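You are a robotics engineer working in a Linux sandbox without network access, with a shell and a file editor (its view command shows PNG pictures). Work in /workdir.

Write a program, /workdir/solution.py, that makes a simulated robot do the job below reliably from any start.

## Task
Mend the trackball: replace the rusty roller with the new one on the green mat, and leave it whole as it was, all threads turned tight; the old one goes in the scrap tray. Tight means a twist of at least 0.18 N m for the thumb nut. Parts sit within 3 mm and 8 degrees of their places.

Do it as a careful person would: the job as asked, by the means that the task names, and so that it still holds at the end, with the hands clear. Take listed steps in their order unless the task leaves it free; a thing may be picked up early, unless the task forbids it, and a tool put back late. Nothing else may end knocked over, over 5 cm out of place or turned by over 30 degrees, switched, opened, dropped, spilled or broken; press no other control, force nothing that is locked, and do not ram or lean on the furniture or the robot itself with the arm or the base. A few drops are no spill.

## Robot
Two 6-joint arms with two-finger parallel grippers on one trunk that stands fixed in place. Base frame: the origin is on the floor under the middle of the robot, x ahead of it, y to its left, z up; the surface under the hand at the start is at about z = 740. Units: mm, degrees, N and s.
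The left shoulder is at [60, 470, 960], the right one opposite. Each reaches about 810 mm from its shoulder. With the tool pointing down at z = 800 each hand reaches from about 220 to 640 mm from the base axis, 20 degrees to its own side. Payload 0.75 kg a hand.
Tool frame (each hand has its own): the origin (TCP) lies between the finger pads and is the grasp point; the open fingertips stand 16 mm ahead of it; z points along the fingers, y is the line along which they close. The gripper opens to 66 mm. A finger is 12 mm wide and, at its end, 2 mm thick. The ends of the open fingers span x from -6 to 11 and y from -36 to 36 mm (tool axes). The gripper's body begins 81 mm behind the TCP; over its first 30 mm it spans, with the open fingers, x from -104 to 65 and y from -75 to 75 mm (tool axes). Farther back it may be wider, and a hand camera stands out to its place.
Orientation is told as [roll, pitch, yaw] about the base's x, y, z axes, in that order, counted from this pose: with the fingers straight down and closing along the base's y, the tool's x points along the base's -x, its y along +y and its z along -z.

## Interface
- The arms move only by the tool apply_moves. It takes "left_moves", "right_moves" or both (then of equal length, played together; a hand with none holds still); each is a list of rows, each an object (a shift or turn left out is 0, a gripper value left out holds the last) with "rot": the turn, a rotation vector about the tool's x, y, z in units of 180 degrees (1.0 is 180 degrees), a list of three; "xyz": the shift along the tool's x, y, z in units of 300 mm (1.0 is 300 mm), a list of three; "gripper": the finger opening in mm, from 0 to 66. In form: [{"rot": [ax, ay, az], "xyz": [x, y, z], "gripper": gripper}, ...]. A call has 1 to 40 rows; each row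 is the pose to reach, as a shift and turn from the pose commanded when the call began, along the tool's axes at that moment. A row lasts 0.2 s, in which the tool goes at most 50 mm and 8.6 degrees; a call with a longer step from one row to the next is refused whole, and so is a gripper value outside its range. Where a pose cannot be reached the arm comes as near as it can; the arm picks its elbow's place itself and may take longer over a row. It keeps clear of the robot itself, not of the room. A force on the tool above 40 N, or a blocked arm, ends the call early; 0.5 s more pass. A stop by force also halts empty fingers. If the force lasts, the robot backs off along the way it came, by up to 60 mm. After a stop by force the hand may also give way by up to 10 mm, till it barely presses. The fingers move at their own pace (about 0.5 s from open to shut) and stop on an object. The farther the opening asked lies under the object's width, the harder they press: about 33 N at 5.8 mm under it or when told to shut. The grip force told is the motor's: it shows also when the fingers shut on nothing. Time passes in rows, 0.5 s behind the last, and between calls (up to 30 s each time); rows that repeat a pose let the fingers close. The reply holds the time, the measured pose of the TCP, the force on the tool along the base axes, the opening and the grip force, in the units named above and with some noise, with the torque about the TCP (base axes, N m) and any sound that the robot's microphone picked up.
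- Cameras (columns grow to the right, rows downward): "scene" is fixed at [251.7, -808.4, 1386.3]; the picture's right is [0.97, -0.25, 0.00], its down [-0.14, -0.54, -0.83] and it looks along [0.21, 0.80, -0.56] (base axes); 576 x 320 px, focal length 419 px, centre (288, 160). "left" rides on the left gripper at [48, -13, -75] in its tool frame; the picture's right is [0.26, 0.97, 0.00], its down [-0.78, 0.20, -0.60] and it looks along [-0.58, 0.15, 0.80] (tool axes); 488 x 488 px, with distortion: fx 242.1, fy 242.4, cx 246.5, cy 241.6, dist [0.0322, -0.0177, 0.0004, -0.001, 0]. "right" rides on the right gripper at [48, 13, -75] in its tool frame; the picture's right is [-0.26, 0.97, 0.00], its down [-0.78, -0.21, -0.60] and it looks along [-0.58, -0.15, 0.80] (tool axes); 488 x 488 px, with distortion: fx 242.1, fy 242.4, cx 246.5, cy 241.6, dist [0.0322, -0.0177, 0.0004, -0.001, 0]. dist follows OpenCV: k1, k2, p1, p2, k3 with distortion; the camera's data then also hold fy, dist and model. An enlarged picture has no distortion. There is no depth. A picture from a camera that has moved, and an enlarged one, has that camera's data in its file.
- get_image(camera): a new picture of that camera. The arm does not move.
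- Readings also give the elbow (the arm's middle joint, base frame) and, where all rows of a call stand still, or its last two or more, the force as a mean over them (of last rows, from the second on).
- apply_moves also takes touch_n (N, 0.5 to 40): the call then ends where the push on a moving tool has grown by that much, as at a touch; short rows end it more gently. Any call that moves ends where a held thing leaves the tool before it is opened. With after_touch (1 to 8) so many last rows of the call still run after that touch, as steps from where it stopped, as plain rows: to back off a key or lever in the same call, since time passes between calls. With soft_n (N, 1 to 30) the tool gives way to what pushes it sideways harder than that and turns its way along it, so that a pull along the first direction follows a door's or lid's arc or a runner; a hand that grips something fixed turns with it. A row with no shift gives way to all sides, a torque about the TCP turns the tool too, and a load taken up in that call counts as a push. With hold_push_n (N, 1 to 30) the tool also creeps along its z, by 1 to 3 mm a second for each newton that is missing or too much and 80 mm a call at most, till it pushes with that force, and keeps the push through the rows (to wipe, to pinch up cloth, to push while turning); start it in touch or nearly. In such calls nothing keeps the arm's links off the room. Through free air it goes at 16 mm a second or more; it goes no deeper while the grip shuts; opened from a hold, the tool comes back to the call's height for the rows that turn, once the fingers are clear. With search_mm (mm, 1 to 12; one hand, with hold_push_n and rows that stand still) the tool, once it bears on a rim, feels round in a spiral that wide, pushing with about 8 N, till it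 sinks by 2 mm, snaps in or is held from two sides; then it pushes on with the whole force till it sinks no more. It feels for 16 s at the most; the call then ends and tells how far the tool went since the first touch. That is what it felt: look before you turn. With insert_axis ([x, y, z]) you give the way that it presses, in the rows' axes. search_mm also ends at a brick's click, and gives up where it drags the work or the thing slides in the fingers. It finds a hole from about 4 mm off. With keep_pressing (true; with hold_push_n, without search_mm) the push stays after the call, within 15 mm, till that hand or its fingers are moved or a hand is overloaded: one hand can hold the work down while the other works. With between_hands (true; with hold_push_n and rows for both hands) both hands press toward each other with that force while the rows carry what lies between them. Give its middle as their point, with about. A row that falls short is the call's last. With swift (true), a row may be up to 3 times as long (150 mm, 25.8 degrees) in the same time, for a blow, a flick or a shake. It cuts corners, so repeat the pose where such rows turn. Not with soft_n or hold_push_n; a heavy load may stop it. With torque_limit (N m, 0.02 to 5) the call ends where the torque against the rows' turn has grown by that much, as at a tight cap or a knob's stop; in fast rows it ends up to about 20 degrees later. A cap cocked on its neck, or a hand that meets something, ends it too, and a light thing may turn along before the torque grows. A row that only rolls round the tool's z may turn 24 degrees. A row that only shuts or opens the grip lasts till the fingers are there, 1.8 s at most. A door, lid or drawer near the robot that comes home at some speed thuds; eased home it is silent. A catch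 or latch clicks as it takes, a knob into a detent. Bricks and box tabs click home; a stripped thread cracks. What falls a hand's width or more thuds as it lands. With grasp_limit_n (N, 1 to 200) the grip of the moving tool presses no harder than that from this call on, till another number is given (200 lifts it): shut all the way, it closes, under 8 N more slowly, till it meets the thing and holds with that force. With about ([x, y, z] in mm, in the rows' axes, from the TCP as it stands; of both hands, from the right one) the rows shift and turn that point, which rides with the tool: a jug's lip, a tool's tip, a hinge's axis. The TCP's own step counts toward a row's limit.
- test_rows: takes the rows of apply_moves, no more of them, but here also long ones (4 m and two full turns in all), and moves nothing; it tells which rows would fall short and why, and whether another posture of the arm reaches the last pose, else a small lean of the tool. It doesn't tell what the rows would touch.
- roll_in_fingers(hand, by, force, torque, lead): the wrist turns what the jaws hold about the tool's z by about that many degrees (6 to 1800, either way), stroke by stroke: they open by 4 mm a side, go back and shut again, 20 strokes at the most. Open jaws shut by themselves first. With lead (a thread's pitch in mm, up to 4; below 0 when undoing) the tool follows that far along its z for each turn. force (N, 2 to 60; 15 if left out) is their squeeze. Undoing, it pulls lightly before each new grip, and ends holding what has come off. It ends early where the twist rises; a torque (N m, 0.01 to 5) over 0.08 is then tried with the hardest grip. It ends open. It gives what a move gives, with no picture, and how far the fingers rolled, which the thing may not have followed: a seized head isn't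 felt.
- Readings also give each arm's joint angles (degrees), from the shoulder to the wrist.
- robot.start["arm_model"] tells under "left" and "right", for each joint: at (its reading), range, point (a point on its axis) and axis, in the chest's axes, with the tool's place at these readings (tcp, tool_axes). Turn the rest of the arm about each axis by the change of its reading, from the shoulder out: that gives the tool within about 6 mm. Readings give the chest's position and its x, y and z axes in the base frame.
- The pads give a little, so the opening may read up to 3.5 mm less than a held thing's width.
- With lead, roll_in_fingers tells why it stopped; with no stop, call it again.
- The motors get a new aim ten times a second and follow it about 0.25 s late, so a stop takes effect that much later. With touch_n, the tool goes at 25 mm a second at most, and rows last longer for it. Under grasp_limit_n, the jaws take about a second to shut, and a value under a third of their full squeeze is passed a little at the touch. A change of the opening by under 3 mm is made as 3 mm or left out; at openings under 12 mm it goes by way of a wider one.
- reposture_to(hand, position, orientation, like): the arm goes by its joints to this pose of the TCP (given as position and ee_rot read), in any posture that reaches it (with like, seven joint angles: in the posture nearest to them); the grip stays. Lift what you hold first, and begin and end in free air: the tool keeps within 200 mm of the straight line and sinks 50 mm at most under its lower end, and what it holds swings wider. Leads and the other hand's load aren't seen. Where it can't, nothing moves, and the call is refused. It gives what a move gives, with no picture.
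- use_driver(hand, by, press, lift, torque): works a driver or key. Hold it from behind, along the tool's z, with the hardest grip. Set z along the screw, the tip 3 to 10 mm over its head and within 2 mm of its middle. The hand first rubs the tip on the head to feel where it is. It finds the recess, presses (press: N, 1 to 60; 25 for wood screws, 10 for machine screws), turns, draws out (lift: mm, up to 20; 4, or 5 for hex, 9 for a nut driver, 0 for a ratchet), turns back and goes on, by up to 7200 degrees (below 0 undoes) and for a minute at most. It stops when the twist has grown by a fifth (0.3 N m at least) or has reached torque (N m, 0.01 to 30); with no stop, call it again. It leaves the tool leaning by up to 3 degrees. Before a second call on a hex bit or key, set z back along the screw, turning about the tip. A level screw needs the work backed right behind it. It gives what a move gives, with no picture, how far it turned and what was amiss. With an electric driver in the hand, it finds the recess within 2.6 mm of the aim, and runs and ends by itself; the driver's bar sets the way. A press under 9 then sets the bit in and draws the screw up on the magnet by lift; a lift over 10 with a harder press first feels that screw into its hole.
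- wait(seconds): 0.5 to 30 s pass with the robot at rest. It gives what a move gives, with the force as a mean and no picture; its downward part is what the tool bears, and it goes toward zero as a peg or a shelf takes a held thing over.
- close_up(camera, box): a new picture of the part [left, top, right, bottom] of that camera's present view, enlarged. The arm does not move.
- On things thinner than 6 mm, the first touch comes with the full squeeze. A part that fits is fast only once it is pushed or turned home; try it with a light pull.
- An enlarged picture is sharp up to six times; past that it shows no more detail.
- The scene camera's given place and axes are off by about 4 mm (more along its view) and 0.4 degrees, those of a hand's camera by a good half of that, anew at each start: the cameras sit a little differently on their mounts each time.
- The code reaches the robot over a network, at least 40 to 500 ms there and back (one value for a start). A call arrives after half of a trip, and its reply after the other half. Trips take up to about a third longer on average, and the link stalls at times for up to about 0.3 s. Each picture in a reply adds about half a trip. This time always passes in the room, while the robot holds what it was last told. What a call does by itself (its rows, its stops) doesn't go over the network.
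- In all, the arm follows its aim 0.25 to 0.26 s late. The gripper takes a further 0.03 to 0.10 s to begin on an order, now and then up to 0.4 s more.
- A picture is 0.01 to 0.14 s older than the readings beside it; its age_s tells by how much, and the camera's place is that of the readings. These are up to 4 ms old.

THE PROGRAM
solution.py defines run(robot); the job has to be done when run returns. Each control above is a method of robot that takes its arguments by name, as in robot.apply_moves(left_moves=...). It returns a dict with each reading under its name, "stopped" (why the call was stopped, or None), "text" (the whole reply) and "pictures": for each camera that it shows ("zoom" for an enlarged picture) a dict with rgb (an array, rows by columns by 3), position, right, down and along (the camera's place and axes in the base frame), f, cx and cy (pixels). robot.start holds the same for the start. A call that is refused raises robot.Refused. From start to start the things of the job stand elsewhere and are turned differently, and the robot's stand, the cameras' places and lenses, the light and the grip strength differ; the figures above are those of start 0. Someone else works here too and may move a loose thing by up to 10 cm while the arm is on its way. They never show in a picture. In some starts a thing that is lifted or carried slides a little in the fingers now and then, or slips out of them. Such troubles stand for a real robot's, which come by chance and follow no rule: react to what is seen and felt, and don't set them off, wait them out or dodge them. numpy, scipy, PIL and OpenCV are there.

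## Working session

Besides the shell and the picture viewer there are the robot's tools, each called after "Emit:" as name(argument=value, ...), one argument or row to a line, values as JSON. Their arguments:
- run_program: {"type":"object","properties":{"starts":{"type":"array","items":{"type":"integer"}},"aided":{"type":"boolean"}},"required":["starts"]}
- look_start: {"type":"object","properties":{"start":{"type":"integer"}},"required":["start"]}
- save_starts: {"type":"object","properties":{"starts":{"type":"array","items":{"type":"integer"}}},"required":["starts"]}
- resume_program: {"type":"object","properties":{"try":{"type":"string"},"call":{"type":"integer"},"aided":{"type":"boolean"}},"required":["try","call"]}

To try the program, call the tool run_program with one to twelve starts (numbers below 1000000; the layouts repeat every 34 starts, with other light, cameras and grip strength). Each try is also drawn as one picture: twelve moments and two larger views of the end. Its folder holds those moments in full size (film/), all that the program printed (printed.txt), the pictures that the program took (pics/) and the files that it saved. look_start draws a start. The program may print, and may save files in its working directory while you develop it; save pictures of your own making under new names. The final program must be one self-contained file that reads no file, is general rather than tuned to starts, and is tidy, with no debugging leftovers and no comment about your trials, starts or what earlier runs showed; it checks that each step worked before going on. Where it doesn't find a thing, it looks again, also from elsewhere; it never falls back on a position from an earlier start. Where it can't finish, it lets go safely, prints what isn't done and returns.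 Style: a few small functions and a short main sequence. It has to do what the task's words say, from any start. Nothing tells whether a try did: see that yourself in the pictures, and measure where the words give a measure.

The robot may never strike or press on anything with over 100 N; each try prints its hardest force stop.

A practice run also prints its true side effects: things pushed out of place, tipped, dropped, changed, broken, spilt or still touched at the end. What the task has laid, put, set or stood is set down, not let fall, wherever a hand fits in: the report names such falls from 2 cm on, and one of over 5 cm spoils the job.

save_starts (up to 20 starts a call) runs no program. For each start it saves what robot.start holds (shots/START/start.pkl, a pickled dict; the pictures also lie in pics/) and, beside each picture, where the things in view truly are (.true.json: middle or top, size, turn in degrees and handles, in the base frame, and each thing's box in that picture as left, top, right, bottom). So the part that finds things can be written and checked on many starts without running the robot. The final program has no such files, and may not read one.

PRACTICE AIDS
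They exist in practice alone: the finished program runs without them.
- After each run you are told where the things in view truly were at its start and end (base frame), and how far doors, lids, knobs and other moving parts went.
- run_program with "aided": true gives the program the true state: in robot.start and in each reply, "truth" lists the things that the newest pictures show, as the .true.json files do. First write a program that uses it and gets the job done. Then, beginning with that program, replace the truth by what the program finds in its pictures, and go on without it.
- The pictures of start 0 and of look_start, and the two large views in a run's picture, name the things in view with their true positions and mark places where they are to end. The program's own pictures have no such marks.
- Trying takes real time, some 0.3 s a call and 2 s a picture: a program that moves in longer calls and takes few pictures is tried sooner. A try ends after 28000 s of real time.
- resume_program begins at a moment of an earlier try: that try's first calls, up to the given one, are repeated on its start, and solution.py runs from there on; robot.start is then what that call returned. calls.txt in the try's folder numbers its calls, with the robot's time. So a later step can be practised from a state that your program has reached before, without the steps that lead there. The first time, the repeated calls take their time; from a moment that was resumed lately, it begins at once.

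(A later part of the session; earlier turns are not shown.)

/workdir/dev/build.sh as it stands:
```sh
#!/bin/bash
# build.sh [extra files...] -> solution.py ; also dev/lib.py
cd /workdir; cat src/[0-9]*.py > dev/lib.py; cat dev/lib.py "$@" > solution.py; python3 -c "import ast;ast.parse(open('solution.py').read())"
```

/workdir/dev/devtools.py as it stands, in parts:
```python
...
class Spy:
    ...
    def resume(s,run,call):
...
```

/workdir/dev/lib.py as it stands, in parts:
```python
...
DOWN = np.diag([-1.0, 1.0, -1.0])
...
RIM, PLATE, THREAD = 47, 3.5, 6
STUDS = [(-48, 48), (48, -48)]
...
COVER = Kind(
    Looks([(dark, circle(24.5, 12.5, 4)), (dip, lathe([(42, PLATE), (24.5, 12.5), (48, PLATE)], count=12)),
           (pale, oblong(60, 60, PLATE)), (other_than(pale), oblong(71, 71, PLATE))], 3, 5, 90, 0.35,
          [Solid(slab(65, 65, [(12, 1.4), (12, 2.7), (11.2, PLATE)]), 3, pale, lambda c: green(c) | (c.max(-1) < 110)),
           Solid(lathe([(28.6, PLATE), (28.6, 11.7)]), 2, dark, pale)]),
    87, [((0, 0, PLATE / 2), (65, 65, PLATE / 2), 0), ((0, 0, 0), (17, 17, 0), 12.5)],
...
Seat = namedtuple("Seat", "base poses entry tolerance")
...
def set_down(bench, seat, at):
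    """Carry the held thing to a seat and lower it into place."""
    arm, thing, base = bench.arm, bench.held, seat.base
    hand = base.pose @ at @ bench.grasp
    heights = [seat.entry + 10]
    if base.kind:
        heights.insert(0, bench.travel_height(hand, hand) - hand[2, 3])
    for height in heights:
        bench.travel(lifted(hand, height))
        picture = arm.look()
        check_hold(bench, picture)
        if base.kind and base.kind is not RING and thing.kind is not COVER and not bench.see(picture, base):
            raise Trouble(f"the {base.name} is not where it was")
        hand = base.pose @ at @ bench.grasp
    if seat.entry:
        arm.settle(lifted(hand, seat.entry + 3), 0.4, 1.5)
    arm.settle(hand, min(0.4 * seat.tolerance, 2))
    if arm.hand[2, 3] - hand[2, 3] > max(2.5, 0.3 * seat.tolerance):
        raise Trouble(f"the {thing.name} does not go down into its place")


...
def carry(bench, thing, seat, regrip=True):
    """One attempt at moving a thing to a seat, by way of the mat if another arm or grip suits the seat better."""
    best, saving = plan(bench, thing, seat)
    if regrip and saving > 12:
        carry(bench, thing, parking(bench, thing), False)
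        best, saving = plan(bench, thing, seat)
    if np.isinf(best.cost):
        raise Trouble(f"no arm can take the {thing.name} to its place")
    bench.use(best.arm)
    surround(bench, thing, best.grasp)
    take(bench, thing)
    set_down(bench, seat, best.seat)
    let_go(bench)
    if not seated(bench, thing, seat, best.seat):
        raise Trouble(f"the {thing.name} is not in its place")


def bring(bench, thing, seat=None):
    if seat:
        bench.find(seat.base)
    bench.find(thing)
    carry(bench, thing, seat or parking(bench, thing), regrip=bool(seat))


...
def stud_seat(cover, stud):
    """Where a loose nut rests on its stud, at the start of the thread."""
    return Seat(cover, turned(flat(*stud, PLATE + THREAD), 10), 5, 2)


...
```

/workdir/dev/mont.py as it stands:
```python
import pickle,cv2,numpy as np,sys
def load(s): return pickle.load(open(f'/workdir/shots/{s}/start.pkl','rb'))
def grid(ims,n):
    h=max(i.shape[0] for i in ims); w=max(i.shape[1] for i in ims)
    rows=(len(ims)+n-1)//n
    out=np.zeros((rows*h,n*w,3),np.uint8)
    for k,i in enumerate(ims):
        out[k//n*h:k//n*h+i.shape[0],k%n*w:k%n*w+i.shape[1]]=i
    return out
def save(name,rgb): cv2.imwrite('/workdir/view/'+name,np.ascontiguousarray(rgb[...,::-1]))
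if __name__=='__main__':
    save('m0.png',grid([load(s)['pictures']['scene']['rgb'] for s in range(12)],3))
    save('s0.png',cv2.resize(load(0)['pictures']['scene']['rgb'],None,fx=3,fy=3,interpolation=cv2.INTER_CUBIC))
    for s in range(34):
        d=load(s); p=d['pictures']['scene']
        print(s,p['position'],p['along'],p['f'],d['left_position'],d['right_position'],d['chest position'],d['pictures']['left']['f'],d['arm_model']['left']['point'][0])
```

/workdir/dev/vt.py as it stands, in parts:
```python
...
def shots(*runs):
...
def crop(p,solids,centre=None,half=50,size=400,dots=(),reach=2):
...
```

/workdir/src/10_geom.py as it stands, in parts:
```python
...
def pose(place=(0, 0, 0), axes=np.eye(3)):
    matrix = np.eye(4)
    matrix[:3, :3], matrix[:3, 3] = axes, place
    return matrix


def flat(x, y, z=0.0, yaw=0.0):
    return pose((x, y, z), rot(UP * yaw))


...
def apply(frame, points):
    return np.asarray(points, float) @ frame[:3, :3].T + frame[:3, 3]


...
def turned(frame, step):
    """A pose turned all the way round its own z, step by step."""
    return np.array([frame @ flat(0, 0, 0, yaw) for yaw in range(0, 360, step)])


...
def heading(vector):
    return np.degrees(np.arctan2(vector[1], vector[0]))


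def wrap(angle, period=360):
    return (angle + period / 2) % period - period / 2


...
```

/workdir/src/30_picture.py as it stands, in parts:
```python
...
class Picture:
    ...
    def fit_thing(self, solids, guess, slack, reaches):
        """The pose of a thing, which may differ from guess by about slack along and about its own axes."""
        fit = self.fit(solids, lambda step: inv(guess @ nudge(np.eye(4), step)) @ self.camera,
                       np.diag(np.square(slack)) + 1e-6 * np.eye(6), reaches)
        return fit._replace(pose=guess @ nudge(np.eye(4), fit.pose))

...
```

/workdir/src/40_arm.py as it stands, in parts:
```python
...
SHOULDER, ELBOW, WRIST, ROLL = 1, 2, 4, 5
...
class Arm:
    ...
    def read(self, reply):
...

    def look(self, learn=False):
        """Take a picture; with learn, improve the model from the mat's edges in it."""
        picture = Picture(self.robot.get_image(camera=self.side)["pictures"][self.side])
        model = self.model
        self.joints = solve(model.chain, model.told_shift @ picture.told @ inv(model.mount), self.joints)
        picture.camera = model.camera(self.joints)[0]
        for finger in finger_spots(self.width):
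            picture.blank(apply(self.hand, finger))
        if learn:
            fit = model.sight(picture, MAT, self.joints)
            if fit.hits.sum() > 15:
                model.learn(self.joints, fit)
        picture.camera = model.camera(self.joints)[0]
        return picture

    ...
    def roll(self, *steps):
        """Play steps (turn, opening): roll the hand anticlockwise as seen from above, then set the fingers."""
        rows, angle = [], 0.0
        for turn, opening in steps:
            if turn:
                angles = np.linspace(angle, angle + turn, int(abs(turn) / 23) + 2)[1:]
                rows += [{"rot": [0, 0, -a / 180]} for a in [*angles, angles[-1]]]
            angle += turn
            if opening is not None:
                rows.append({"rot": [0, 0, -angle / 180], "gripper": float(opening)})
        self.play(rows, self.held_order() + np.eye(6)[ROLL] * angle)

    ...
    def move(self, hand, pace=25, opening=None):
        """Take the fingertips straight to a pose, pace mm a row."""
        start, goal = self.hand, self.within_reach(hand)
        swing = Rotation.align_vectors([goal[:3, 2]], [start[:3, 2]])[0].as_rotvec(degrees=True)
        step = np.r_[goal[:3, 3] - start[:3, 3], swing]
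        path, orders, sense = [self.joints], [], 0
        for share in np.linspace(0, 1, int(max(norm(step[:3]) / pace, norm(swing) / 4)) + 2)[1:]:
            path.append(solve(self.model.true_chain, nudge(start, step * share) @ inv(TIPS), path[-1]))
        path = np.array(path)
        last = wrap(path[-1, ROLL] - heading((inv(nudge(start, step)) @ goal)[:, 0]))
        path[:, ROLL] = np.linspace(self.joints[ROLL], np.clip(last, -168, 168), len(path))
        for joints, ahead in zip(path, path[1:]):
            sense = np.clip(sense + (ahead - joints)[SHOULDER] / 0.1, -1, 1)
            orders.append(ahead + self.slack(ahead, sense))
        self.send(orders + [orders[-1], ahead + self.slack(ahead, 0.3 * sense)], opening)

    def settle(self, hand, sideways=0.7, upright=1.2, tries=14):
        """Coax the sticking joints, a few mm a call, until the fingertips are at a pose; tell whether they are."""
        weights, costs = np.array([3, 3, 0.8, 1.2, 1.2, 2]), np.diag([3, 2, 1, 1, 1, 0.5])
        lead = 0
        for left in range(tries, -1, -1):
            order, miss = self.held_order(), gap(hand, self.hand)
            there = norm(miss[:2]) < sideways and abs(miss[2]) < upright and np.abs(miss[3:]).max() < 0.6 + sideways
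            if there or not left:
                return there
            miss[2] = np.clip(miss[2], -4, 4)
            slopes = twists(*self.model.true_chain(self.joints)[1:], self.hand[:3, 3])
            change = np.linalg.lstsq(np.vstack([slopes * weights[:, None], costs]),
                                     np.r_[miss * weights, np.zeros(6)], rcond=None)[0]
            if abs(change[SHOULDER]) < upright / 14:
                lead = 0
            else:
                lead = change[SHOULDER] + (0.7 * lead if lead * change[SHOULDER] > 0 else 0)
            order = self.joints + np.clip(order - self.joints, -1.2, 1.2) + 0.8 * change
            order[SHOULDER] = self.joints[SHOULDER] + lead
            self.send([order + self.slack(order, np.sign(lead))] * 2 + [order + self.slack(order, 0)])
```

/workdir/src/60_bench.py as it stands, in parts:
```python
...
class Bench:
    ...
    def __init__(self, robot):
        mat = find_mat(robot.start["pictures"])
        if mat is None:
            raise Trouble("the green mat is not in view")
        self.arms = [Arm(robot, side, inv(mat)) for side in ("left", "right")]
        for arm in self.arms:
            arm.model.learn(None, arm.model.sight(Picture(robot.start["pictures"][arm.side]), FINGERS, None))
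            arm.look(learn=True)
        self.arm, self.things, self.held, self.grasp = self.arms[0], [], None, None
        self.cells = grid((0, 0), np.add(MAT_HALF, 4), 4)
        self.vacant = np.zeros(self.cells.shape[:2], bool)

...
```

```bash
cd /workdir; cat runs/019_start9/notes.txt
```

```text
   jump 1 [  5.  -10.6   0.3]
   jump 2 [ 2.3 -8.2  3.2]
   jump 24 [-1.2  0.1  0.4]
   jump 36 [0.2 0.7 1.1]
  see 41 cover [30.   0.  47.2  0.  -0.   0. ] true [30.   0.  52.5] -90.0 0
  see 44 tray [  69.4 -173.9    0.    -0.     0.   -66. ] true [  70.  -174.    11.5] 122.0 0
  see 47 new roller [-82.7 -25.4   0.   -0.    0.   30. ] true [-83.  -26.    6.5] 31.0 0
  see 49 ring [ 85.  140.4   0.2  -0.    0.    0.1] 
unscrew 49 thumb nut l
  see 51 thumb nut [-17.8  48.1  50.7  -0.    0.    0.2] true [-18.   48.   57.5] -90.0 0
plan 53 thumb nut l
  -> left cost 6.1 save 0.2 [  0.2  -0.2   3.9  -2.3  -1.9 -50. ]
surround 53 thumb nut l
  see 56 thumb nut [-17.7  48.   50.5   0.    0.    0.7] true [-18.   48.   57.5] -90.0 0
  settle 57 +10 () True [-0.5  0.4 -0.1  0.2  0.2  0.1]
spin 68 l
take 95 thumb nut l
  width 23.8 grasp [ -0.   -0.9   4.7  -2.3  -2.  -49.3]
set_down 101 l
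  see 104 thumb nut [-93.9 -85.2  11.1  -0.4  -0.3 -14.9] true [-94.  -85.   17.5] 134.0 0
let_go 108 l
seated 116 thumb nut l
  see 117 thumb nut [-94.8 -87.1  -0.2  -0.    0.  -15.4] true [-95.  -87.    7.5] 133.0 0
unscrew 117 thumb nut l
  see 120 thumb nut [ 78.8 -48.1  50.6   0.    0.    0.4] true [ 79.  -49.   57.5] -90.0 0
plan 122 thumb nut l
  -> left cost 6.8 save 0.0 [  0.    0.    3.5  -0.    0.  -40. ]
surround 122 thumb nut l
  see 125 thumb nut [ 78.7 -48.3  50.4   0.    0.   -0.4] true [ 79.  -49.   57.5] -90.0 0
  settle 126 +8 () True [ 0.2 -0.7  0.  -0.2 -0.1 -0. ]
spin 135 l
take 167 thumb nut l
  settle 168 +14 (2, 4) False [-0.5  0.4 -5.7  0.4  0.5  0.3]
  width 23.7 grasp [ -1.5   0.7   1.4  -0.   -0.2 -39.7]
set_down 182 l
  see 186 thumb nut [ -39.  -124.3   11.     0.3    0.3  -15.3] true [ -39.  -125.    18.5] 80.0 0
let_go 190 l
  settle 191 +8 (2, 4) True [ 1.4 -1.   0.3 -0.2 -0.1  0.1]
seated 200 thumb nut l
  see 201 thumb nut [ -38.6 -126.    -0.5    0.     0.   -14.2] true [ -39.  -126.     7.5] 80.0 0
bring 201 cover l
  see 204 cover [29.7 -0.1 47.1  0.  -0.   0.2] true [30.   0.  52.5] -90.0 0
plan 206 cover l
  -> left cost 0.0 save 0.0 [  0.   0.   5.  -0.   0. -45.]
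surround 206 cover l
  see 209 cover [29.6  0.1 47.1  0.1  0.   0.2] true [30.   0.  52.5] -90.0 0
take 216 cover l
  width 55.9 grasp [ -0.1   0.    4.5  -0.    0.  -45.3]
set_down 222 l
  see 226 cover [-29.8 189.6  12.4   0.   -0.3  14.6] true [-30.  189.   17.5] -75.0 0
let_go 230 l
seated 237 cover l
  see 238 cover [-32.9 191.3   1.3   0.   -0.   15.1] true [-33.  191.    6.5] -75.0 0
bring 238 ball l
  see 241 ring [ 85.  140.4   0.4  -0.   -0.   -0.4] 
  see 243 ball [30.1  0.1 13.8  0.  -0.   0.5] true [30.   0.  39.5] -90.0 0
plan 243 ball l
  -> left cost 0.0 save 0.0 [  0.   0.  18.  -0.   0. -45.]
surround 243 ball l
  see 245 ball [29.9  0.1 13.9  0.  -0.   0.9] true [30.   0.  39.5] -90.0 0
  settle 246 +10 () True [0.4 0.1 0.3 0.3 0.2 0. ]
take 256 ball l
  width 49.4 grasp [  0.3  -0.8  18.3   0.    0.3 -45. ]
set_down 263 l
  see 267 ball [ 83.6 139.9  33.2  -0.    0.1  14.6] true [ 84.  139.   58.5] -76.0 0
  see 269 ball [ 83.9 140.1  15.4   0.1   0.   14.2] true [ 84.  140.   41.5] -76.0 0
let_go 272 l
seated 278 ball l
  see 279 ring NOT FOUND 
  see 279 ball [ 84.9 140.    4.9   0.   -0.   14.9] true [ 85.  140.   29.5] -76.0 3
  see 282 case [30.   0.3  0.  -0.   0.   0.1] true [30.   0.  30.5] -90.0 0
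bring 282 rusty roller l
  see 285 tray [  69.7 -174.     0.    -0.     0.   -60. ] true [  70.  -174.    11.5] 122.0 0
  see 288 rusty roller [  16.9   23.4   15.7   -0.     0.  -151.9] true [17.  23.  22.5] 30.0 11
plan 288 rusty roller l
  -> left cost 24.5 save 22.4 [  0.3  -0.2   5.5 -12.  -18.  180. ]
plan 291 rusty roller r
  -> left cost 10.4 save 8.8 [ -0.6   0.    3.7  -0.   12.  180. ]
surround 293 rusty roller l
  see 296 rusty roller [  16.8   23.    15.7   -0.     0.  -149.9] true [17.  23.  22.5] 30.0 11
  settle 297 +8 () True [-0.3  0.3  0.   0.2  0.2  0.1]
take 305 rusty roller l
  width 10.7 grasp [  -0.4    0.7    3.7    0.    12.  -179.9]
set_down 310 l
  see 314 rusty roller [ -92.6 -233.6   10.5    0.4    0.1  124. ] true [ -92.  -233.    17.5] -60.0 12
let_go 317 l
seated 322 rusty roller l
  see 323 rusty roller [ -89.6 -234.3    0.    -0.     0.   116. ] true [ -90.  -234.     6.5] -64.0 11
plan 323 rusty roller l
  -> right cost 4.1 save 1.5 [ 0.1 -0.1  5.4 -4.  -3.   0. ]
surround 325 rusty roller r
  see 329 rusty roller [ -91.3 -234.2    0.    -0.     0.   116. ] true [ -90.  -234.     6.5] -64.0 11
  settle 330 +14 (1.5, 4) False [  3.8  -8.8  29.6   0.8  -6.3 114. ]
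  settle 344 +14 () False [ -0.4 -10.7  43.1   1.3  -5.4 113.7]
TROUBLE 358 the fingers do not get round the rusty roller
Traceback (most recent call last):
  File "solution.py", line 1197, in run
    try: (globals().get('experiment') or _run)(spy)
         ~~~~~~~~~~~~~~~~~~~~~~~~~~~~~~~~~~~~~^^^^^
  File "solution.py", line 1211, in experiment
    bring(bench,rusty,Seat(tray,turned(flat(0,0,5),30),0,30))
    ~~~~~^^^^^^^^^^^^^^^^^^^^^^^^^^^^^^^^^^^^^^^^^^^^^^^^^^^^
  File "solution.py", line 1181, in g
    try: r=f(*a,**k)
           ~^^^^^^^^
  File "solution.py", line 1034, in bring
    carry(bench, thing, seat or parking(bench, thing), regrip=bool(seat))
    ~~~~~^^^^^^^^^^^^^^^^^^^^^^^^^^^^^^^^^^^^^^^^^^^^^^^^^^^^^^^^^^^^^^^^
  File "solution.py", line 1022, in carry
    surround(bench, thing, best.grasp)
    ~~~~~~~~^^^^^^^^^^^^^^^^^^^^^^^^^^
  File "solution.py", line 1181, in g
    try: r=f(*a,**k)
           ~^^^^^^^^
  File "solution.py", line 949, in surround
    raise Trouble(f"the fingers do not get round the {thing.name}")
<run_path>.Trouble: the fingers do not get round the rusty roller
END 358 cpu 54 looks 53
```

```bash
cd /workdir && wc -l src/* && cat > dev/path.py <<'E'
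import sys,pickle,glob; sys.path.insert(0,'/workdir/dev')
from lib import *
np.set_printoptions(precision=1,suppress=True,linewidth=200)
def eul(T): return np.r_[T[:3,3],Rotation.from_matrix(T[:3,:3]@DOWN).as_euler('zyx',degrees=True)[::-1]]
P=pickle.load(open(glob.glob(f'/workdir/runs/{sys.argv[1]}*/path.pkl')[0],'rb'))
f=lambda v:' '.join('%.1f'%x for x in v)
for n,side,h,j,w,tw,F in P:
    if int(sys.argv[2])<=n<=int(sys.argv[3]): print(n,side[0],f(eul(h)),'|',f(j) if len(sys.argv)>4 else '','w',w,'tw %.2f'%tw,'F',f(F))
E
python3 dev/path.py 019 324 334 j; python3 dev/path.py 019 135 186; sed -n 326,333p runs/019_start9/calls.txt | cut -c1-200
```

```text
   96 src/10_geom.py
   99 src/20_shapes.py
   82 src/25_kinds.py
  126 src/30_picture.py
  262 src/40_arm.py
   71 src/50_find.py
  172 src/60_bench.py
  128 src/70_handle.py
   36 src/80_nuts.py
   29 src/90_main.py
 1101 total
324 l -91.9 -228.0 83.4 -9.5 -5.5 -64.0 | 65.3 58.4 36.6 -0.9 74.5 3.3 w 23.7 tw 0.04 F 2.7 -5.8 -4.1
325 l -91.2 279.4 249.6 0.1 0.5 -0.4 | 12.8 -15.4 115.8 0.3 80.3 13.8 w 23.7 tw 0.02 F 6.1 -2.0 -0.8
326 r -92.2 -253.5 95.6 3.7 -1.7 -100.8 | 52.5 22.2 100.2 -0.6 54.6 151.7 w 66.0 tw 0.06 F -7.7 -10.6 2.5
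327 r -91.2 -238.1 89.2 4.1 -2.1 -115.9 | 53.6 24.5 97.7 -0.7 54.1 168.0 w 66.0 tw -0.01 F -7.2 -9.0 -1.0
328 r -89.1 -234.6 36.6 4.5 -2.4 12.1 | 53.6 30.7 99.1 -0.7 46.1 40.0 w 23.6 tw -0.08 F 3.6 5.2 1.5
330 r -91.6 -234.7 17.6 4.4 -2.2 -91.9 | 53.8 32.9 99.7 -0.5 43.5 144.0 w 23.6 tw -0.03 F 1.5 0.6 1.5
331 r -91.5 -234.2 17.9 5.9 -0.3 -126.5 | 52.7 32.9 99.7 3.0 43.5 174.9 w 23.6 tw 0.12 F 2.1 1.9 1.2
332 r -88.0 -235.9 18.2 6.7 0.5 -129.2 | 51.6 32.9 99.7 4.9 43.5 175.2 w 23.6 tw 0.06 F -5.0 -5.3 1.7
333 r -84.9 -236.2 20.1 6.7 1.7 -130.2 | 50.8 33.3 98.3 6.1 45.3 174.6 w 23.6 tw -0.03 F -9.2 -10.6 2.7
334 r -85.7 -237.3 22.3 5.6 2.5 -130.5 | 50.8 33.5 97.3 5.8 47.5 175.3 w 23.6 tw -0.04 F -9.0 -10.1 4.4
135 l 77.6 -48.0 53.0 0.1 0.2 -40.2 |  w 36.4 tw 0.03 F -5.0 4.1 -3.0
136 l 78.4 -48.9 55.5 -0.1 -0.1 -40.3 |  w 36.1 tw -0.02 F 8.1 -8.1 -1.5
137 l 78.3 -48.7 55.6 -0.1 -0.1 -40.3 |  w 36.1 tw 0.02 F 3.4 -3.3 -1.9
138 l 78.4 -48.7 55.8 -0.1 -0.1 -40.3 |  w 36.1 tw 0.02 F 3.2 -2.8 -1.4
139 l 77.2 -47.6 55.8 0.2 0.2 -40.4 |  w 36.1 tw 0.02 F -2.7 1.6 -0.2
140 l 77.7 -48.5 54.2 -0.1 0.0 -40.1 |  w 36.1 tw -0.00 F -6.3 5.3 -2.5
141 l 77.8 -48.4 55.1 -0.1 0.1 -39.9 |  w 35.5 tw -0.00 F -16.6 14.8 -1.7
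142 l 77.7 -48.0 56.1 0.0 0.0 -39.8 |  w 35.5 tw 0.06 F -14.8 13.6 -3.2
143 l 78.2 -48.0 55.5 -0.1 -0.1 -39.7 |  w 35.5 tw -0.00 F -5.9 5.6 -1.1
144 l 78.8 -49.6 56.2 -0.3 -0.4 -39.8 |  w 36.1 tw 0.02 F 3.7 -3.4 0.7
145 l 77.3 -48.1 56.9 0.1 0.0 -40.2 |  w 36.1 tw -0.01 F 7.5 -7.8 0.2
146 l 76.6 -46.9 55.2 0.2 0.3 -40.3 |  w 36.1 tw 0.03 F 0.6 -1.7 -1.8
147 l 77.0 -46.9 55.6 0.2 0.2 -40.3 |  w 36.1 tw 0.01 F -7.9 7.0 -3.8
148 l 79.1 -48.8 59.7 -0.2 -0.2 -40.3 |  w 36.1 tw 0.02 F -0.7 1.2 -1.6
149 l 78.9 -49.4 58.8 -0.4 -0.2 -40.2 |  w 36.1 tw 0.04 F -0.6 0.7 -0.7
150 l 78.9 -49.3 58.7 -0.4 -0.2 -40.3 |  w 36.1 tw -0.00 F 4.2 -5.2 -0.2
151 l 77.3 -47.5 56.3 -0.0 0.2 -39.9 |  w 36.1 tw -0.02 F 15.5 -14.8 0.5
152 l 77.0 -47.3 56.7 0.2 0.0 -39.8 |  w 35.5 tw 0.04 F 11.0 -10.1 0.1
153 l 76.8 -46.9 56.8 0.2 0.0 -39.8 |  w 35.5 tw 0.06 F -7.7 7.6 -2.1
154 l 77.6 -47.6 59.5 0.2 -0.1 -40.2 |  w 35.5 tw 0.04 F -14.3 12.4 -3.5
155 l 77.3 -48.5 58.8 -0.1 -0.0 -40.2 |  w 35.5 tw -0.00 F -15.6 13.2 -2.5
156 l 78.3 -48.2 59.1 -0.4 -0.3 -40.1 |  w 35.5 tw 0.05 F 9.6 -7.5 -0.3
157 l 78.1 -48.7 59.4 -0.4 -0.3 -40.1 |  w 36.1 tw -0.01 F 7.6 -6.5 1.1
158 l 79.0 -48.8 63.9 -0.4 -0.4 -40.0 |  w 36.1 tw 0.03 F -19.1 17.5 -1.8
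159 l 78.5 -48.6 61.9 -0.4 -0.3 -40.4 |  w 36.1 tw -0.06 F -4.9 4.8 -1.9
160 l 77.6 -47.6 60.5 -0.2 -0.1 -40.4 |  w 36.1 tw -0.01 F -16.0 14.9 -2.4
161 l 78.2 -48.0 58.6 -0.2 -0.3 -40.2 |  w 36.1 tw -0.02 F 12.6 -10.9 0.7
162 l 78.1 -47.5 59.6 -0.2 -0.2 -39.8 |  w 36.3 tw 0.02 F -0.2 0.6 -1.1
163 l 77.4 -48.7 61.0 -0.3 -0.2 -39.9 |  w 35.5 tw 0.02 F -14.0 12.2 -1.4
164 l 78.9 -49.6 62.6 -0.5 -0.5 -40.4 |  w 35.5 tw -0.01 F 7.6 -6.6 1.4
165 l 77.0 -47.1 58.4 0.1 -0.0 -40.4 |  w 35.5 tw -0.00 F -15.3 13.4 -2.8
166 l 77.1 -47.5 57.6 0.0 -0.1 -40.0 |  w 35.5 tw -0.05 F -1.0 1.3 -1.5
168 l 77.2 -47.6 57.8 -0.0 -0.2 -40.0 |  w 23.7 tw -0.01 F -1.1 2.0 -0.3
169 l 77.3 -47.6 58.1 -0.0 -0.1 -40.0 |  w 23.7 tw -0.02 F -6.5 5.7 -2.1
170 l 77.1 -47.4 58.1 0.0 -0.1 -40.0 |  w 23.7 tw 0.04 F 11.7 -10.0 -0.4
171 l 76.4 -47.1 60.0 0.1 0.2 -40.0 |  w 23.7 tw -0.00 F -11.7 9.6 -4.3
172 l 76.4 -47.2 61.5 0.2 0.2 -40.0 |  w 23.7 tw 0.01 F -13.9 11.4 -4.2
173 l 76.1 -47.4 62.2 0.2 0.3 -40.0 |  w 23.7 tw 0.01 F -10.5 9.8 -3.8
174 l 76.2 -47.4 62.6 0.2 0.3 -40.1 |  w 23.7 tw 0.01 F -5.9 4.0 -4.0
175 l 76.3 -47.1 64.7 0.2 0.4 -40.1 |  w 23.7 tw 0.01 F -12.1 11.3 -4.0
176 l 77.6 -45.9 64.8 0.5 0.0 -40.1 |  w 23.7 tw 0.01 F 1.4 0.4 -1.8
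177 l 76.8 -47.4 65.3 0.2 0.2 -40.1 |  w 23.7 tw 0.01 F -7.4 6.6 -3.7
178 l 76.8 -47.3 65.7 0.2 0.2 -40.1 |  w 23.7 tw 0.03 F -0.6 0.2 -2.7
179 l 76.5 -47.0 67.3 0.3 0.3 -40.1 |  w 23.7 tw 0.03 F -9.7 8.9 -3.3
180 l 76.7 -47.2 67.7 0.2 0.3 -40.1 |  w 23.7 tw 0.01 F -5.5 5.2 -4.4
181 l 76.4 -47.3 68.3 0.3 0.4 -40.1 |  w 23.7 tw -0.01 F -10.4 8.9 -4.7
182 l 76.6 -47.2 71.1 0.4 0.4 -39.7 |  w 23.7 tw -0.04 F -12.9 12.2 -2.8
183 l 76.1 -45.7 72.7 0.7 0.6 -39.7 |  w 23.7 tw -0.06 F 18.8 -16.4 -1.5
184 l -40.3 -123.5 71.7 0.2 0.1 -54.5 |  w 23.7 tw 0.05 F 13.8 -18.8 -0.6
185 l -40.2 -123.8 12.7 0.0 -0.0 -54.6 |  w 23.7 tw 0.00 F 4.2 -5.0 0.9
326 692.4 s apply_moves
327 693.9 s apply_moves
328 698.7 s apply_moves
329 698.9 s get_image
330 703.1 s apply_moves
331 704.8 s apply_moves
332 705.8 s apply_moves
333 707.1 s apply_moves
```

```bash
cd /workdir && cat > dev/ord.py <<'E'
import sys,pickle,glob; sys.path.insert(0,'/workdir/dev')
from lib import *
d=glob.glob(f'/workdir/runs/{sys.argv[1]}*/')[0]
S=pickle.load(open(d+'snaps.pkl','rb'))
f=lambda v:' '.join('%6.2f'%x for x in v)
for n in range(int(sys.argv[2]),int(sys.argv[3])+1):
    z=S[n][0]; a=z['arms'][z['arm']][1]; print(n,f(a['joints']),'|',f(a['order']-a['joints']))
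E
python3 dev/ord.py 019 160 183; python3 dev/ord.py 019 95 101;  python3 dev/ord.py 019 57 67; python3 dev/path.py 019 57 67
```

```text
160  41.60  57.58  41.70   0.30  80.80   2.60 |   0.07  -1.38  -0.68   0.03   0.07   0.25
161  41.63  57.77  41.68   0.20  80.49   2.87 |   0.07  -1.55  -0.68   0.13   0.28   0.16
162  41.58  57.71  41.62   0.25  80.71   3.20 |   0.11  -1.49  -0.62   0.08   0.05  -0.17
163  41.70  57.64  41.49   0.30  80.87   3.20 |  -0.00  -1.42  -0.49   0.03  -0.11  -0.17
164  41.68  57.64  41.17   0.25  80.80   2.75 |  -0.01  -1.61  -0.13   0.00  -0.11   0.06
165  41.67  57.85  41.58   0.11  80.97   2.70 |  -0.02  -1.66  -0.31   0.11  -0.23   0.21
166  41.70  57.82  41.81   0.11  80.61   3.12 |  -0.04  -1.73  -0.69   0.17   0.07  -0.05
167  41.67  57.78  41.91   0.10  80.55   3.06 |  -0.02  -1.69  -0.78   0.18   0.12   0.01
168  41.70  57.80  41.79   0.11  80.61   3.12 |  -0.05  -1.71  -0.67   0.17   0.06  -0.05
169  41.69  57.82  41.70   0.11  80.69   3.11 |  -0.04  -1.80  -0.73   0.17   0.33  -0.05
170  41.69  57.77  41.78   0.11  80.69   3.11 |  -0.03  -1.72  -0.96   0.18   0.69  -0.05
171  41.68  57.79  41.38   0.21  81.38   3.10 |  -0.01  -1.79  -0.73   0.08   0.33  -0.03
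172  41.68  57.79  41.09   0.21  81.71   3.10 |  -0.01  -1.77  -0.65   0.04   0.18  -0.04
173  41.69  57.78  40.97   0.27  81.88   3.10 |  -0.02  -1.76  -0.72  -0.06   0.20  -0.05
174  41.69  57.79  40.88   0.28  81.98   3.05 |  -0.03  -1.78  -0.83  -0.15   0.28  -0.01
175  41.66  57.79  40.48   0.28  82.48   2.99 |  -0.01  -1.77  -0.62  -0.24  -0.04   0.07
176  41.65  57.78  40.47  -0.17  82.46   3.01 |   0.01  -1.76  -0.81   0.14   0.13   0.11
177  41.66  57.74  40.47   0.23  82.37   2.99 |   0.04  -1.73  -0.98  -0.05   0.40   0.22
178  41.66  57.74  40.39   0.23  82.48   2.99 |   0.05  -1.77  -1.07  -0.09   0.53   0.28
179  41.68  57.74  40.07   0.19  82.97   3.00 |   0.05  -1.77  -0.90  -0.09   0.27   0.34
180  41.66  57.74  40.00   0.23  82.98   2.99 |   0.08  -1.77  -1.00  -0.15   0.42   0.41
181  41.69  57.71  39.93   0.22  83.14   3.01 |   0.06  -1.75  -1.10  -0.18   0.47   0.46
182  41.68  57.70  39.41   0.17  83.71   3.41 |   0.06  -1.77  -0.75  -0.18   0.06   0.12
183  41.65  57.67  39.17   0.08  84.39   3.40 |   0.04  -2.32  -0.16   0.10  -0.09   0.01
95  40.52  27.74  97.97   0.67  51.69  -6.69 |   0.12  -1.20  -0.37   0.06   0.10  -0.29
96  40.53  27.78  97.91   0.70  51.71  -6.87 |   0.10  -1.24  -0.32   0.04   0.09  -0.11
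97  40.52  27.66  97.85   0.84  51.93  -6.97 |   0.12  -1.61  -0.36  -0.11   0.28  -0.01
98  40.56  27.34  97.85   0.61  52.29  -6.78 |   0.07  -1.68  -0.47   0.06   0.31  -0.17
99  40.60  26.87  97.77   0.51  52.79  -6.78 |   0.02  -1.69  -0.55   0.18   0.17  -0.20
100  40.56  26.31  97.78   0.68  52.99  -6.89 |   0.04  -1.69  -0.74   0.05   0.32  -0.05
101  40.60  25.65  97.68   0.70  53.59  -6.88 |  -0.00  -1.65  -0.85   0.01   0.22  -0.01
57  40.41  26.72  97.70   0.88  52.80  -7.88 |   0.02  -0.81  -0.01  -0.13  -0.03   0.18
58  40.42  26.88  97.87   0.73  52.27  -7.58 |  -0.00  -1.10  -0.06  -0.02   0.15  -0.04
59  40.37  27.15  98.19   0.81  51.94  -7.69 |   0.06  -0.93  -0.25  -0.09   0.23  -0.02
60  40.38  27.73  98.19   0.71  51.78  -7.71 |   0.08  -0.98  -0.25   0.03  -0.04  -0.08
61  40.38  28.76  98.19   0.90  51.30  -7.81 |   0.10  -1.22  -0.27  -0.09  -0.16  -0.01
62  40.41  28.73  98.19   0.72  50.82  -7.70 |   0.08  -1.43  -0.45   0.06   0.13  -0.13
63  40.42  28.72  98.18   0.70  50.69  -7.68 |   0.09  -1.56  -0.51   0.12   0.30  -0.17
64  40.40  28.64  98.21   0.68  50.81  -7.69 |   0.12  -1.60  -0.57   0.17   0.27  -0.18
65  40.43  28.59  98.19   1.12  50.99  -8.31 |   0.11  -1.62  -0.61  -0.20   0.10   0.41
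66  40.43  28.57  98.16   0.73  50.98  -7.59 |   0.06  -1.31  -0.64   0.03   0.00   0.02
67  40.44  28.53  98.15   0.74  50.98  -7.59 |   0.06  -1.30  -0.66   0.03  -0.09  -0.07
57 l -17.4 47.3 70.2 -2.5 -2.0 -49.4 |  w 37.9 tw -0.08 F -0.5 -0.7 1.2
58 l -16.9 47.3 68.3 -2.5 -2.2 -49.2 |  w 37.9 tw -0.05 F 6.3 -5.4 0.8
59 l -17.9 48.5 64.8 -2.4 -2.0 -49.2 |  w 37.9 tw 0.03 F 2.9 -3.4 2.0
60 l -18.5 49.3 60.3 -2.0 -1.7 -49.3 |  w 37.9 tw 0.02 F -1.5 0.6 -0.3
61 l -19.7 49.5 52.4 -1.8 -1.2 -49.3 |  w 37.9 tw 0.02 F 4.1 -2.5 -1.1
62 l -18.1 48.6 52.7 -2.0 -1.7 -49.3 |  w 37.9 tw -0.05 F 5.7 -3.8 -2.1
63 l -17.6 48.1 52.9 -2.1 -1.8 -49.3 |  w 37.9 tw -0.04 F 7.1 -5.9 -2.0
64 l -17.8 48.6 53.3 -2.0 -1.8 -49.3 |  w 37.9 tw -0.08 F 5.2 -4.0 -2.6
65 l -19.1 47.7 53.8 -2.2 -1.5 -49.7 |  w 37.9 tw -0.02 F 1.4 -2.4 -3.1
66 l -18.1 48.3 54.1 -2.0 -1.7 -49.2 |  w 37.9 tw 0.02 F -2.2 0.8 -1.6
67 l -18.1 48.2 54.4 -2.1 -1.8 -49.2 |  w 37.9 tw 0.01 F -1.2 0.7 -1.4
```

```bash
cd /workdir/dev; cat > t29.py <<'E'
from vt import *
S=shots('019'); ims=[]
for n,g in [(41,flat(30,0,47)),(204,flat(30,0,47)),(209,flat(29.6,0,47)),(226,flat(-30,189.5,11,15)),(238,flat(-33,191,0,15))]:
    p=S[n]; so=COVER.looks.solids
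    for name,ss,sl in [('all free',so,[5,5,5,.01,.01,4]),('all fix',so,[5,5,.01,.01,.01,4]),('plate',so[:1],[5,5,5,.01,.01,4]),('platefix',so[:1],[5,5,.01,.01,.01,4]),('bezel',so[1:],[5,5,5,.01,.01,.01]),('bezelfix',so[1:],[5,5,.01,.01,.01,.01])]:
        f=p.fit_thing(ss,g,sl,(8,4,2)); print(n,name,f.pose[:3,3],f.hits)
        if name=='all fix': ims.append(crop(p,[s._replace(corners=apply(f.pose,s.corners)) for s in so],np.array([244,200.]),244,900))
save('a.png',tile(ims[3:],2))
E
python3 t29.py
```

```text
41 all free [29.95  0.01 47.22] [112  99]
41 all fix [29.97  0.01 47.  ] [112  99]
41 plate [29.93  0.05 47.17] [113]
41 platefix [29.92  0.06 47.  ] [107]
41 bezel [30.01 -0.04 47.11] [99]
41 bezelfix [30.04 -0.06 47.  ] [99]
204 all free [29.74 -0.12 47.12] [138  99]
204 all fix [29.76 -0.12 47.  ] [138  99]
204 plate [29.72 -0.09 47.09] [138]
204 platefix [29.72 -0.09 47.  ] [138]
204 bezel [29.83 -0.18 47.01] [99]
204 bezelfix [29.83 -0.18 47.  ] [99]
209 all free [29.58  0.16 47.12] [88 98]
209 all fix [29.59  0.16 47.  ] [88 98]
209 plate [29.54  0.19 47.07] [87]
209 platefix [29.53  0.2  47.  ] [87]
209 bezel [29.68  0.09 46.96] [99]
209 bezelfix [29.67  0.1  47.  ] [99]
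226 all free [-29.74 189.64  12.46] [100  71]
226 all fix [-29.34 189.76  11.  ] [23 37]
226 plate [-29.68 189.56  12.66] [97]
226 platefix [-30.22 190.13  11.  ] [54]
226 bezel [-29.71 189.65  12.26] [71]
226 bezelfix [-28.96 189.91  11.  ] [45]
238 all free [-32.93 191.33   1.37] [116  99]
238 all fix [-32.52 191.47   0.  ] [63 87]
238 plate [-32.96 191.34   1.36] [116]
238 platefix [-33.26 191.63   0.  ] [58]
238 bezel [-32.87 191.32   1.32] [99]
238 bezelfix [-32.52 191.35   0.  ] [99]
```

View /workdir/view/a.png

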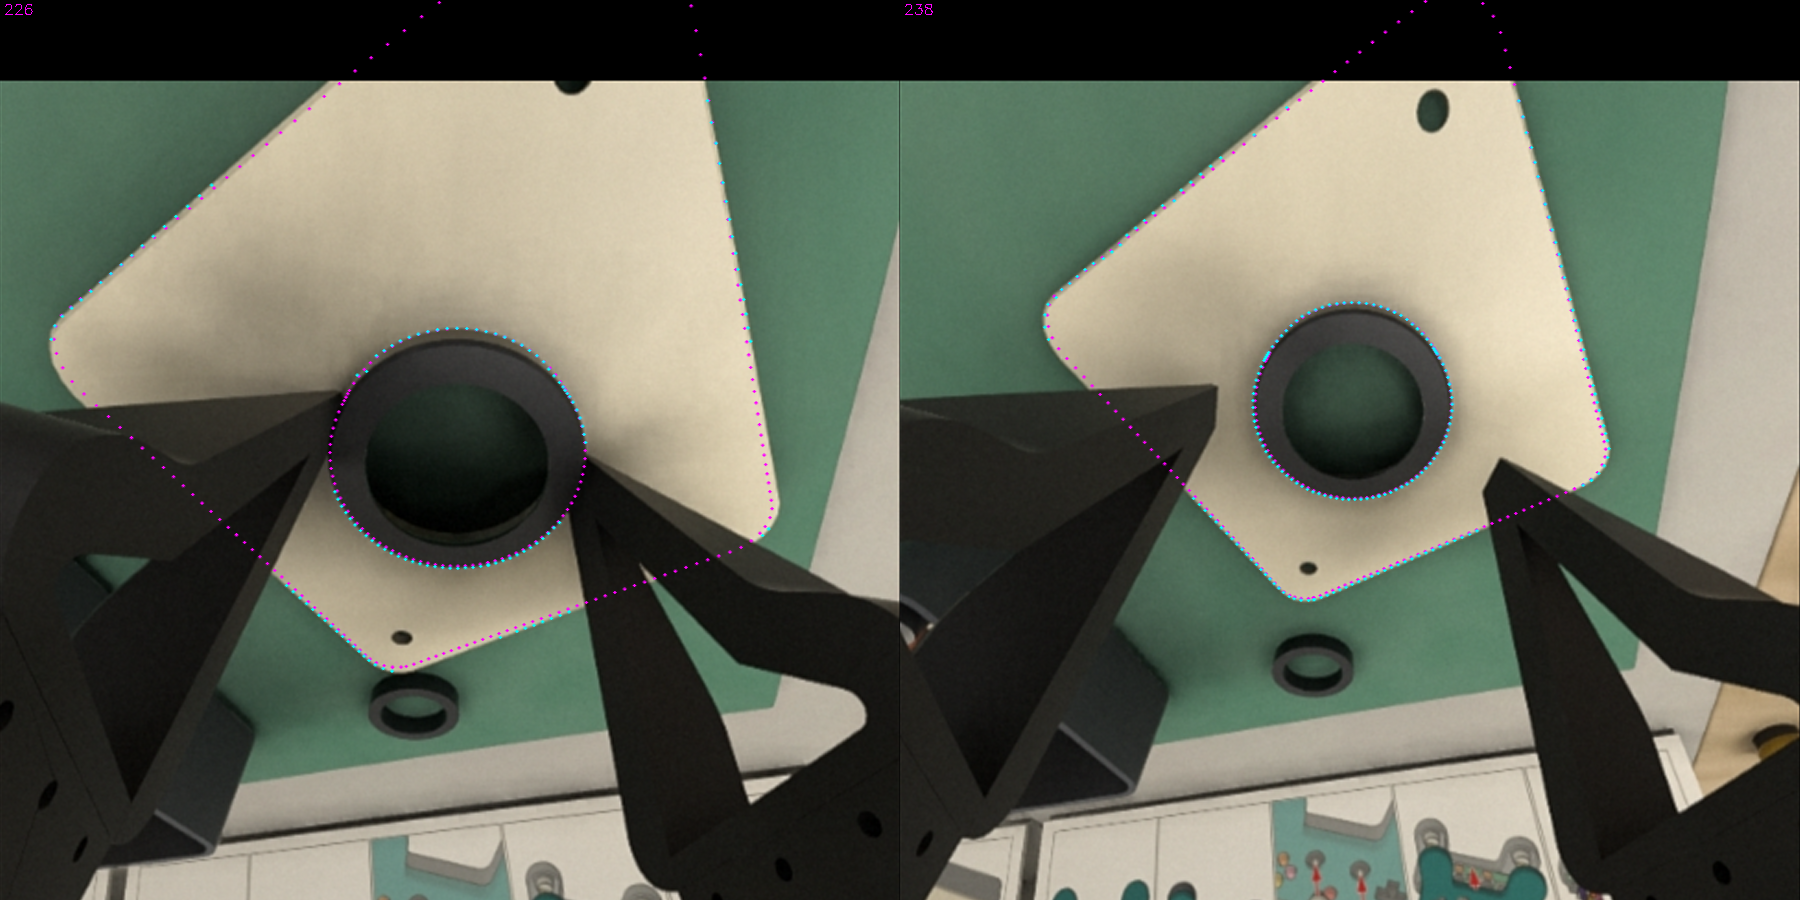

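```bash
cd /workdir && cat > dev/sub.py <<'E'
def sub(name,*pairs):
    import glob
    p=glob.glob(f'/workdir/src/{name}*')[0] if name[0].isdigit() else '/workdir/'+name; s=open(p).read()
    for a,b in zip(pairs[::2],pairs[1::2]):
        assert s.count(a)==1,(s.count(a),a); s=s.replace(a,b)
    open(p,'w').write(s)
def cut(name,first,after,new):
    import glob
    p=glob.glob(f'/workdir/src/{name}*')[0] if name[0].isdigit() else '/workdir/'+name; s=open(p).read()
    a=s.index(first); b=s.index(after,a+1) if after else len(s); open(p,'w').write(s[:a]+new+s[b:])
E
PYTHONPATH=dev python3 - <<'E'
from sub import *
sub('40','np.eye(6)[ROLL] * angle)','np.eye(6)[ROLL] * self.sign * angle)',
 'wrap(path[-1, ROLL] - heading(','wrap(path[-1, ROLL] - self.sign * heading(',
 '''            if abs(change[SHOULDER]) < upright / 14:
                lead = 0
            else:
                lead = change[SHOULDER] + (0.7 * lead if lead * change[SHOULDER] > 0 else 0)
''','''            lead, unmet = change[SHOULDER], np.clip(aim - self.joints[SHOULDER], -1.5, 1.5)
            if abs(miss[2]) < 0.7 * upright and abs(lead) < upright / 14:
                lead = 0
            elif lead * unmet > 0:
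                lead += 0.8 * unmet
''','        lead = 0\n        for left','        aim = self.joints[SHOULDER]\n        for left',
'order[SHOULDER] = self.joints[SHOULDER] + lead','order[SHOULDER] = aim = self.joints[SHOULDER] + lead',
'def look(self, learn=False)','def look(self, learn=True)')
s=open('src/60_bench.py').read().replace('look(learn=True)','look()'); open('src/60_bench.py','w').write(s)
sub('70','        picture = arm.look()\n        check_hold','        picture = arm.look(learn=False)\n        check_hold','saving > 12','saving > 16')
E
cat > dev/e10.py <<'E'
def experiment(robot):
    bench=robot.resume('019_start9',323); slot=robot.memo['slot']
    cover,case,ball,*nuts,ring,tray,new,rusty=bench.things
    bring(bench,rusty,Seat(tray,turned(flat(0,0,5),30),0,30))
    bring(bench,new,Seat(case,turned(slot,180),8,2))
    bring(bench,ball,Seat(case,turned(flat(0,0,13.8),15),0,3))
    bring(bench,cover,Seat(case,[flat(0,0,RIM)],14.5,2))
    bring(bench,nuts[1],stud_seat(cover,STUDS[1]))
    bring(bench,nuts[0],stud_seat(cover,STUDS[0]))
E
dev/build.sh dev/devtools.py dev/e10.py
```

```text
(no output)
```

Emit:
resume_program(
  try="019_start9",
  call=323,
  aided=true,
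)

```text
start 9: the program ran to its end; ended at 1114 s after 307 calls; force stops 0; side effects: none; picture: runs/020_start9/film.png
truly, at the start (base frame, mm): roller middle [332.0, 104.0, 753.0], turned 31.0 degrees; yellow ball middle [445.0, 130.0, 786.0], turned -90.0 degrees; trackball cover middle [445.0, 130.0, 799.0], turned -90.0 degrees; thumb nut middle [397.0, 178.0, 804.0], turned -90.0 degrees; thumb nut middle [493.0, 82.0, 804.0], turned -90.0 degrees; scrap tray top [485.0, -44.0, 751.0], turned 122.0 degrees; scrap tray middle [485.0, -44.0, 758.0], turned 122.0 degrees; trackball case middle [445.0, 130.0, 777.0], turned -90.0 degrees; green mat middle [415.0, 130.0, 751.0], turned -90.0 degrees; yellow cloth middle [403.0, -297.0, 759.0], its own corners [[445.0, -399.0, 741.0], [428.0, -291.0, 741.0], [294.0, -209.0, 742.0], [481.0, -293.0, 742.0]], 25% lying open; gamepad leaflet middle [719.0, 240.0, 873.0], turned -90.0 degrees; trackball leaflet middle [719.0, -195.0, 873.0], turned -90.0 degrees; pink arcade button middle [505.0, 510.0, 756.0], turned 90.0 degrees
truly, at the end (base frame, mm): yellow ball middle [445.0, 130.0, 786.0], turned -88.0 degrees; trackball cover middle [445.0, 131.0, 799.0], turned -90.0 degrees; thumb nut middle [396.0, 178.0, 810.0], turned 154.0 degrees; thumb nut middle [493.0, 83.0, 810.0], turned 94.0 degrees; trackball case middle [445.0, 130.0, 777.0], turned -90.0 degrees; green mat middle [415.0, 130.0, 751.0], turned -90.0 degrees; scrap tray middle [485.0, -44.0, 758.0], turned 122.0 degrees; pocket spray middle [305.0, -507.0, 783.0], turned -90.0 degrees; yellow cloth middle [403.0, -297.0, 759.0], its own corners [[445.0, -399.0, 741.0], [428.0, -291.0, 741.0], [294.0, -209.0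, 742.0], [481.0, -293.0, 742.0]], 25% lying open; dusting brush middle [305.0, -570.0, 777.0], turned -90.0 degrees; gamepad leaflet middle [719.0, 240.0, 873.0], turned -90.0 degrees; blue spray cap middle [305.0, -633.0, 753.0], turned 90.0 degrees; swab tube middle [305.0, -696.0, 780.0], turned -90.0 degrees; black tray middle [470.0, -625.0, 754.0], turned -90.0 degrees; yellow arcade button middle [649.0, 510.0, 756.0], turned 90.0 degrees; white arcade button middle [577.0, 578.0, 756.0], turned 90.0 degrees
```

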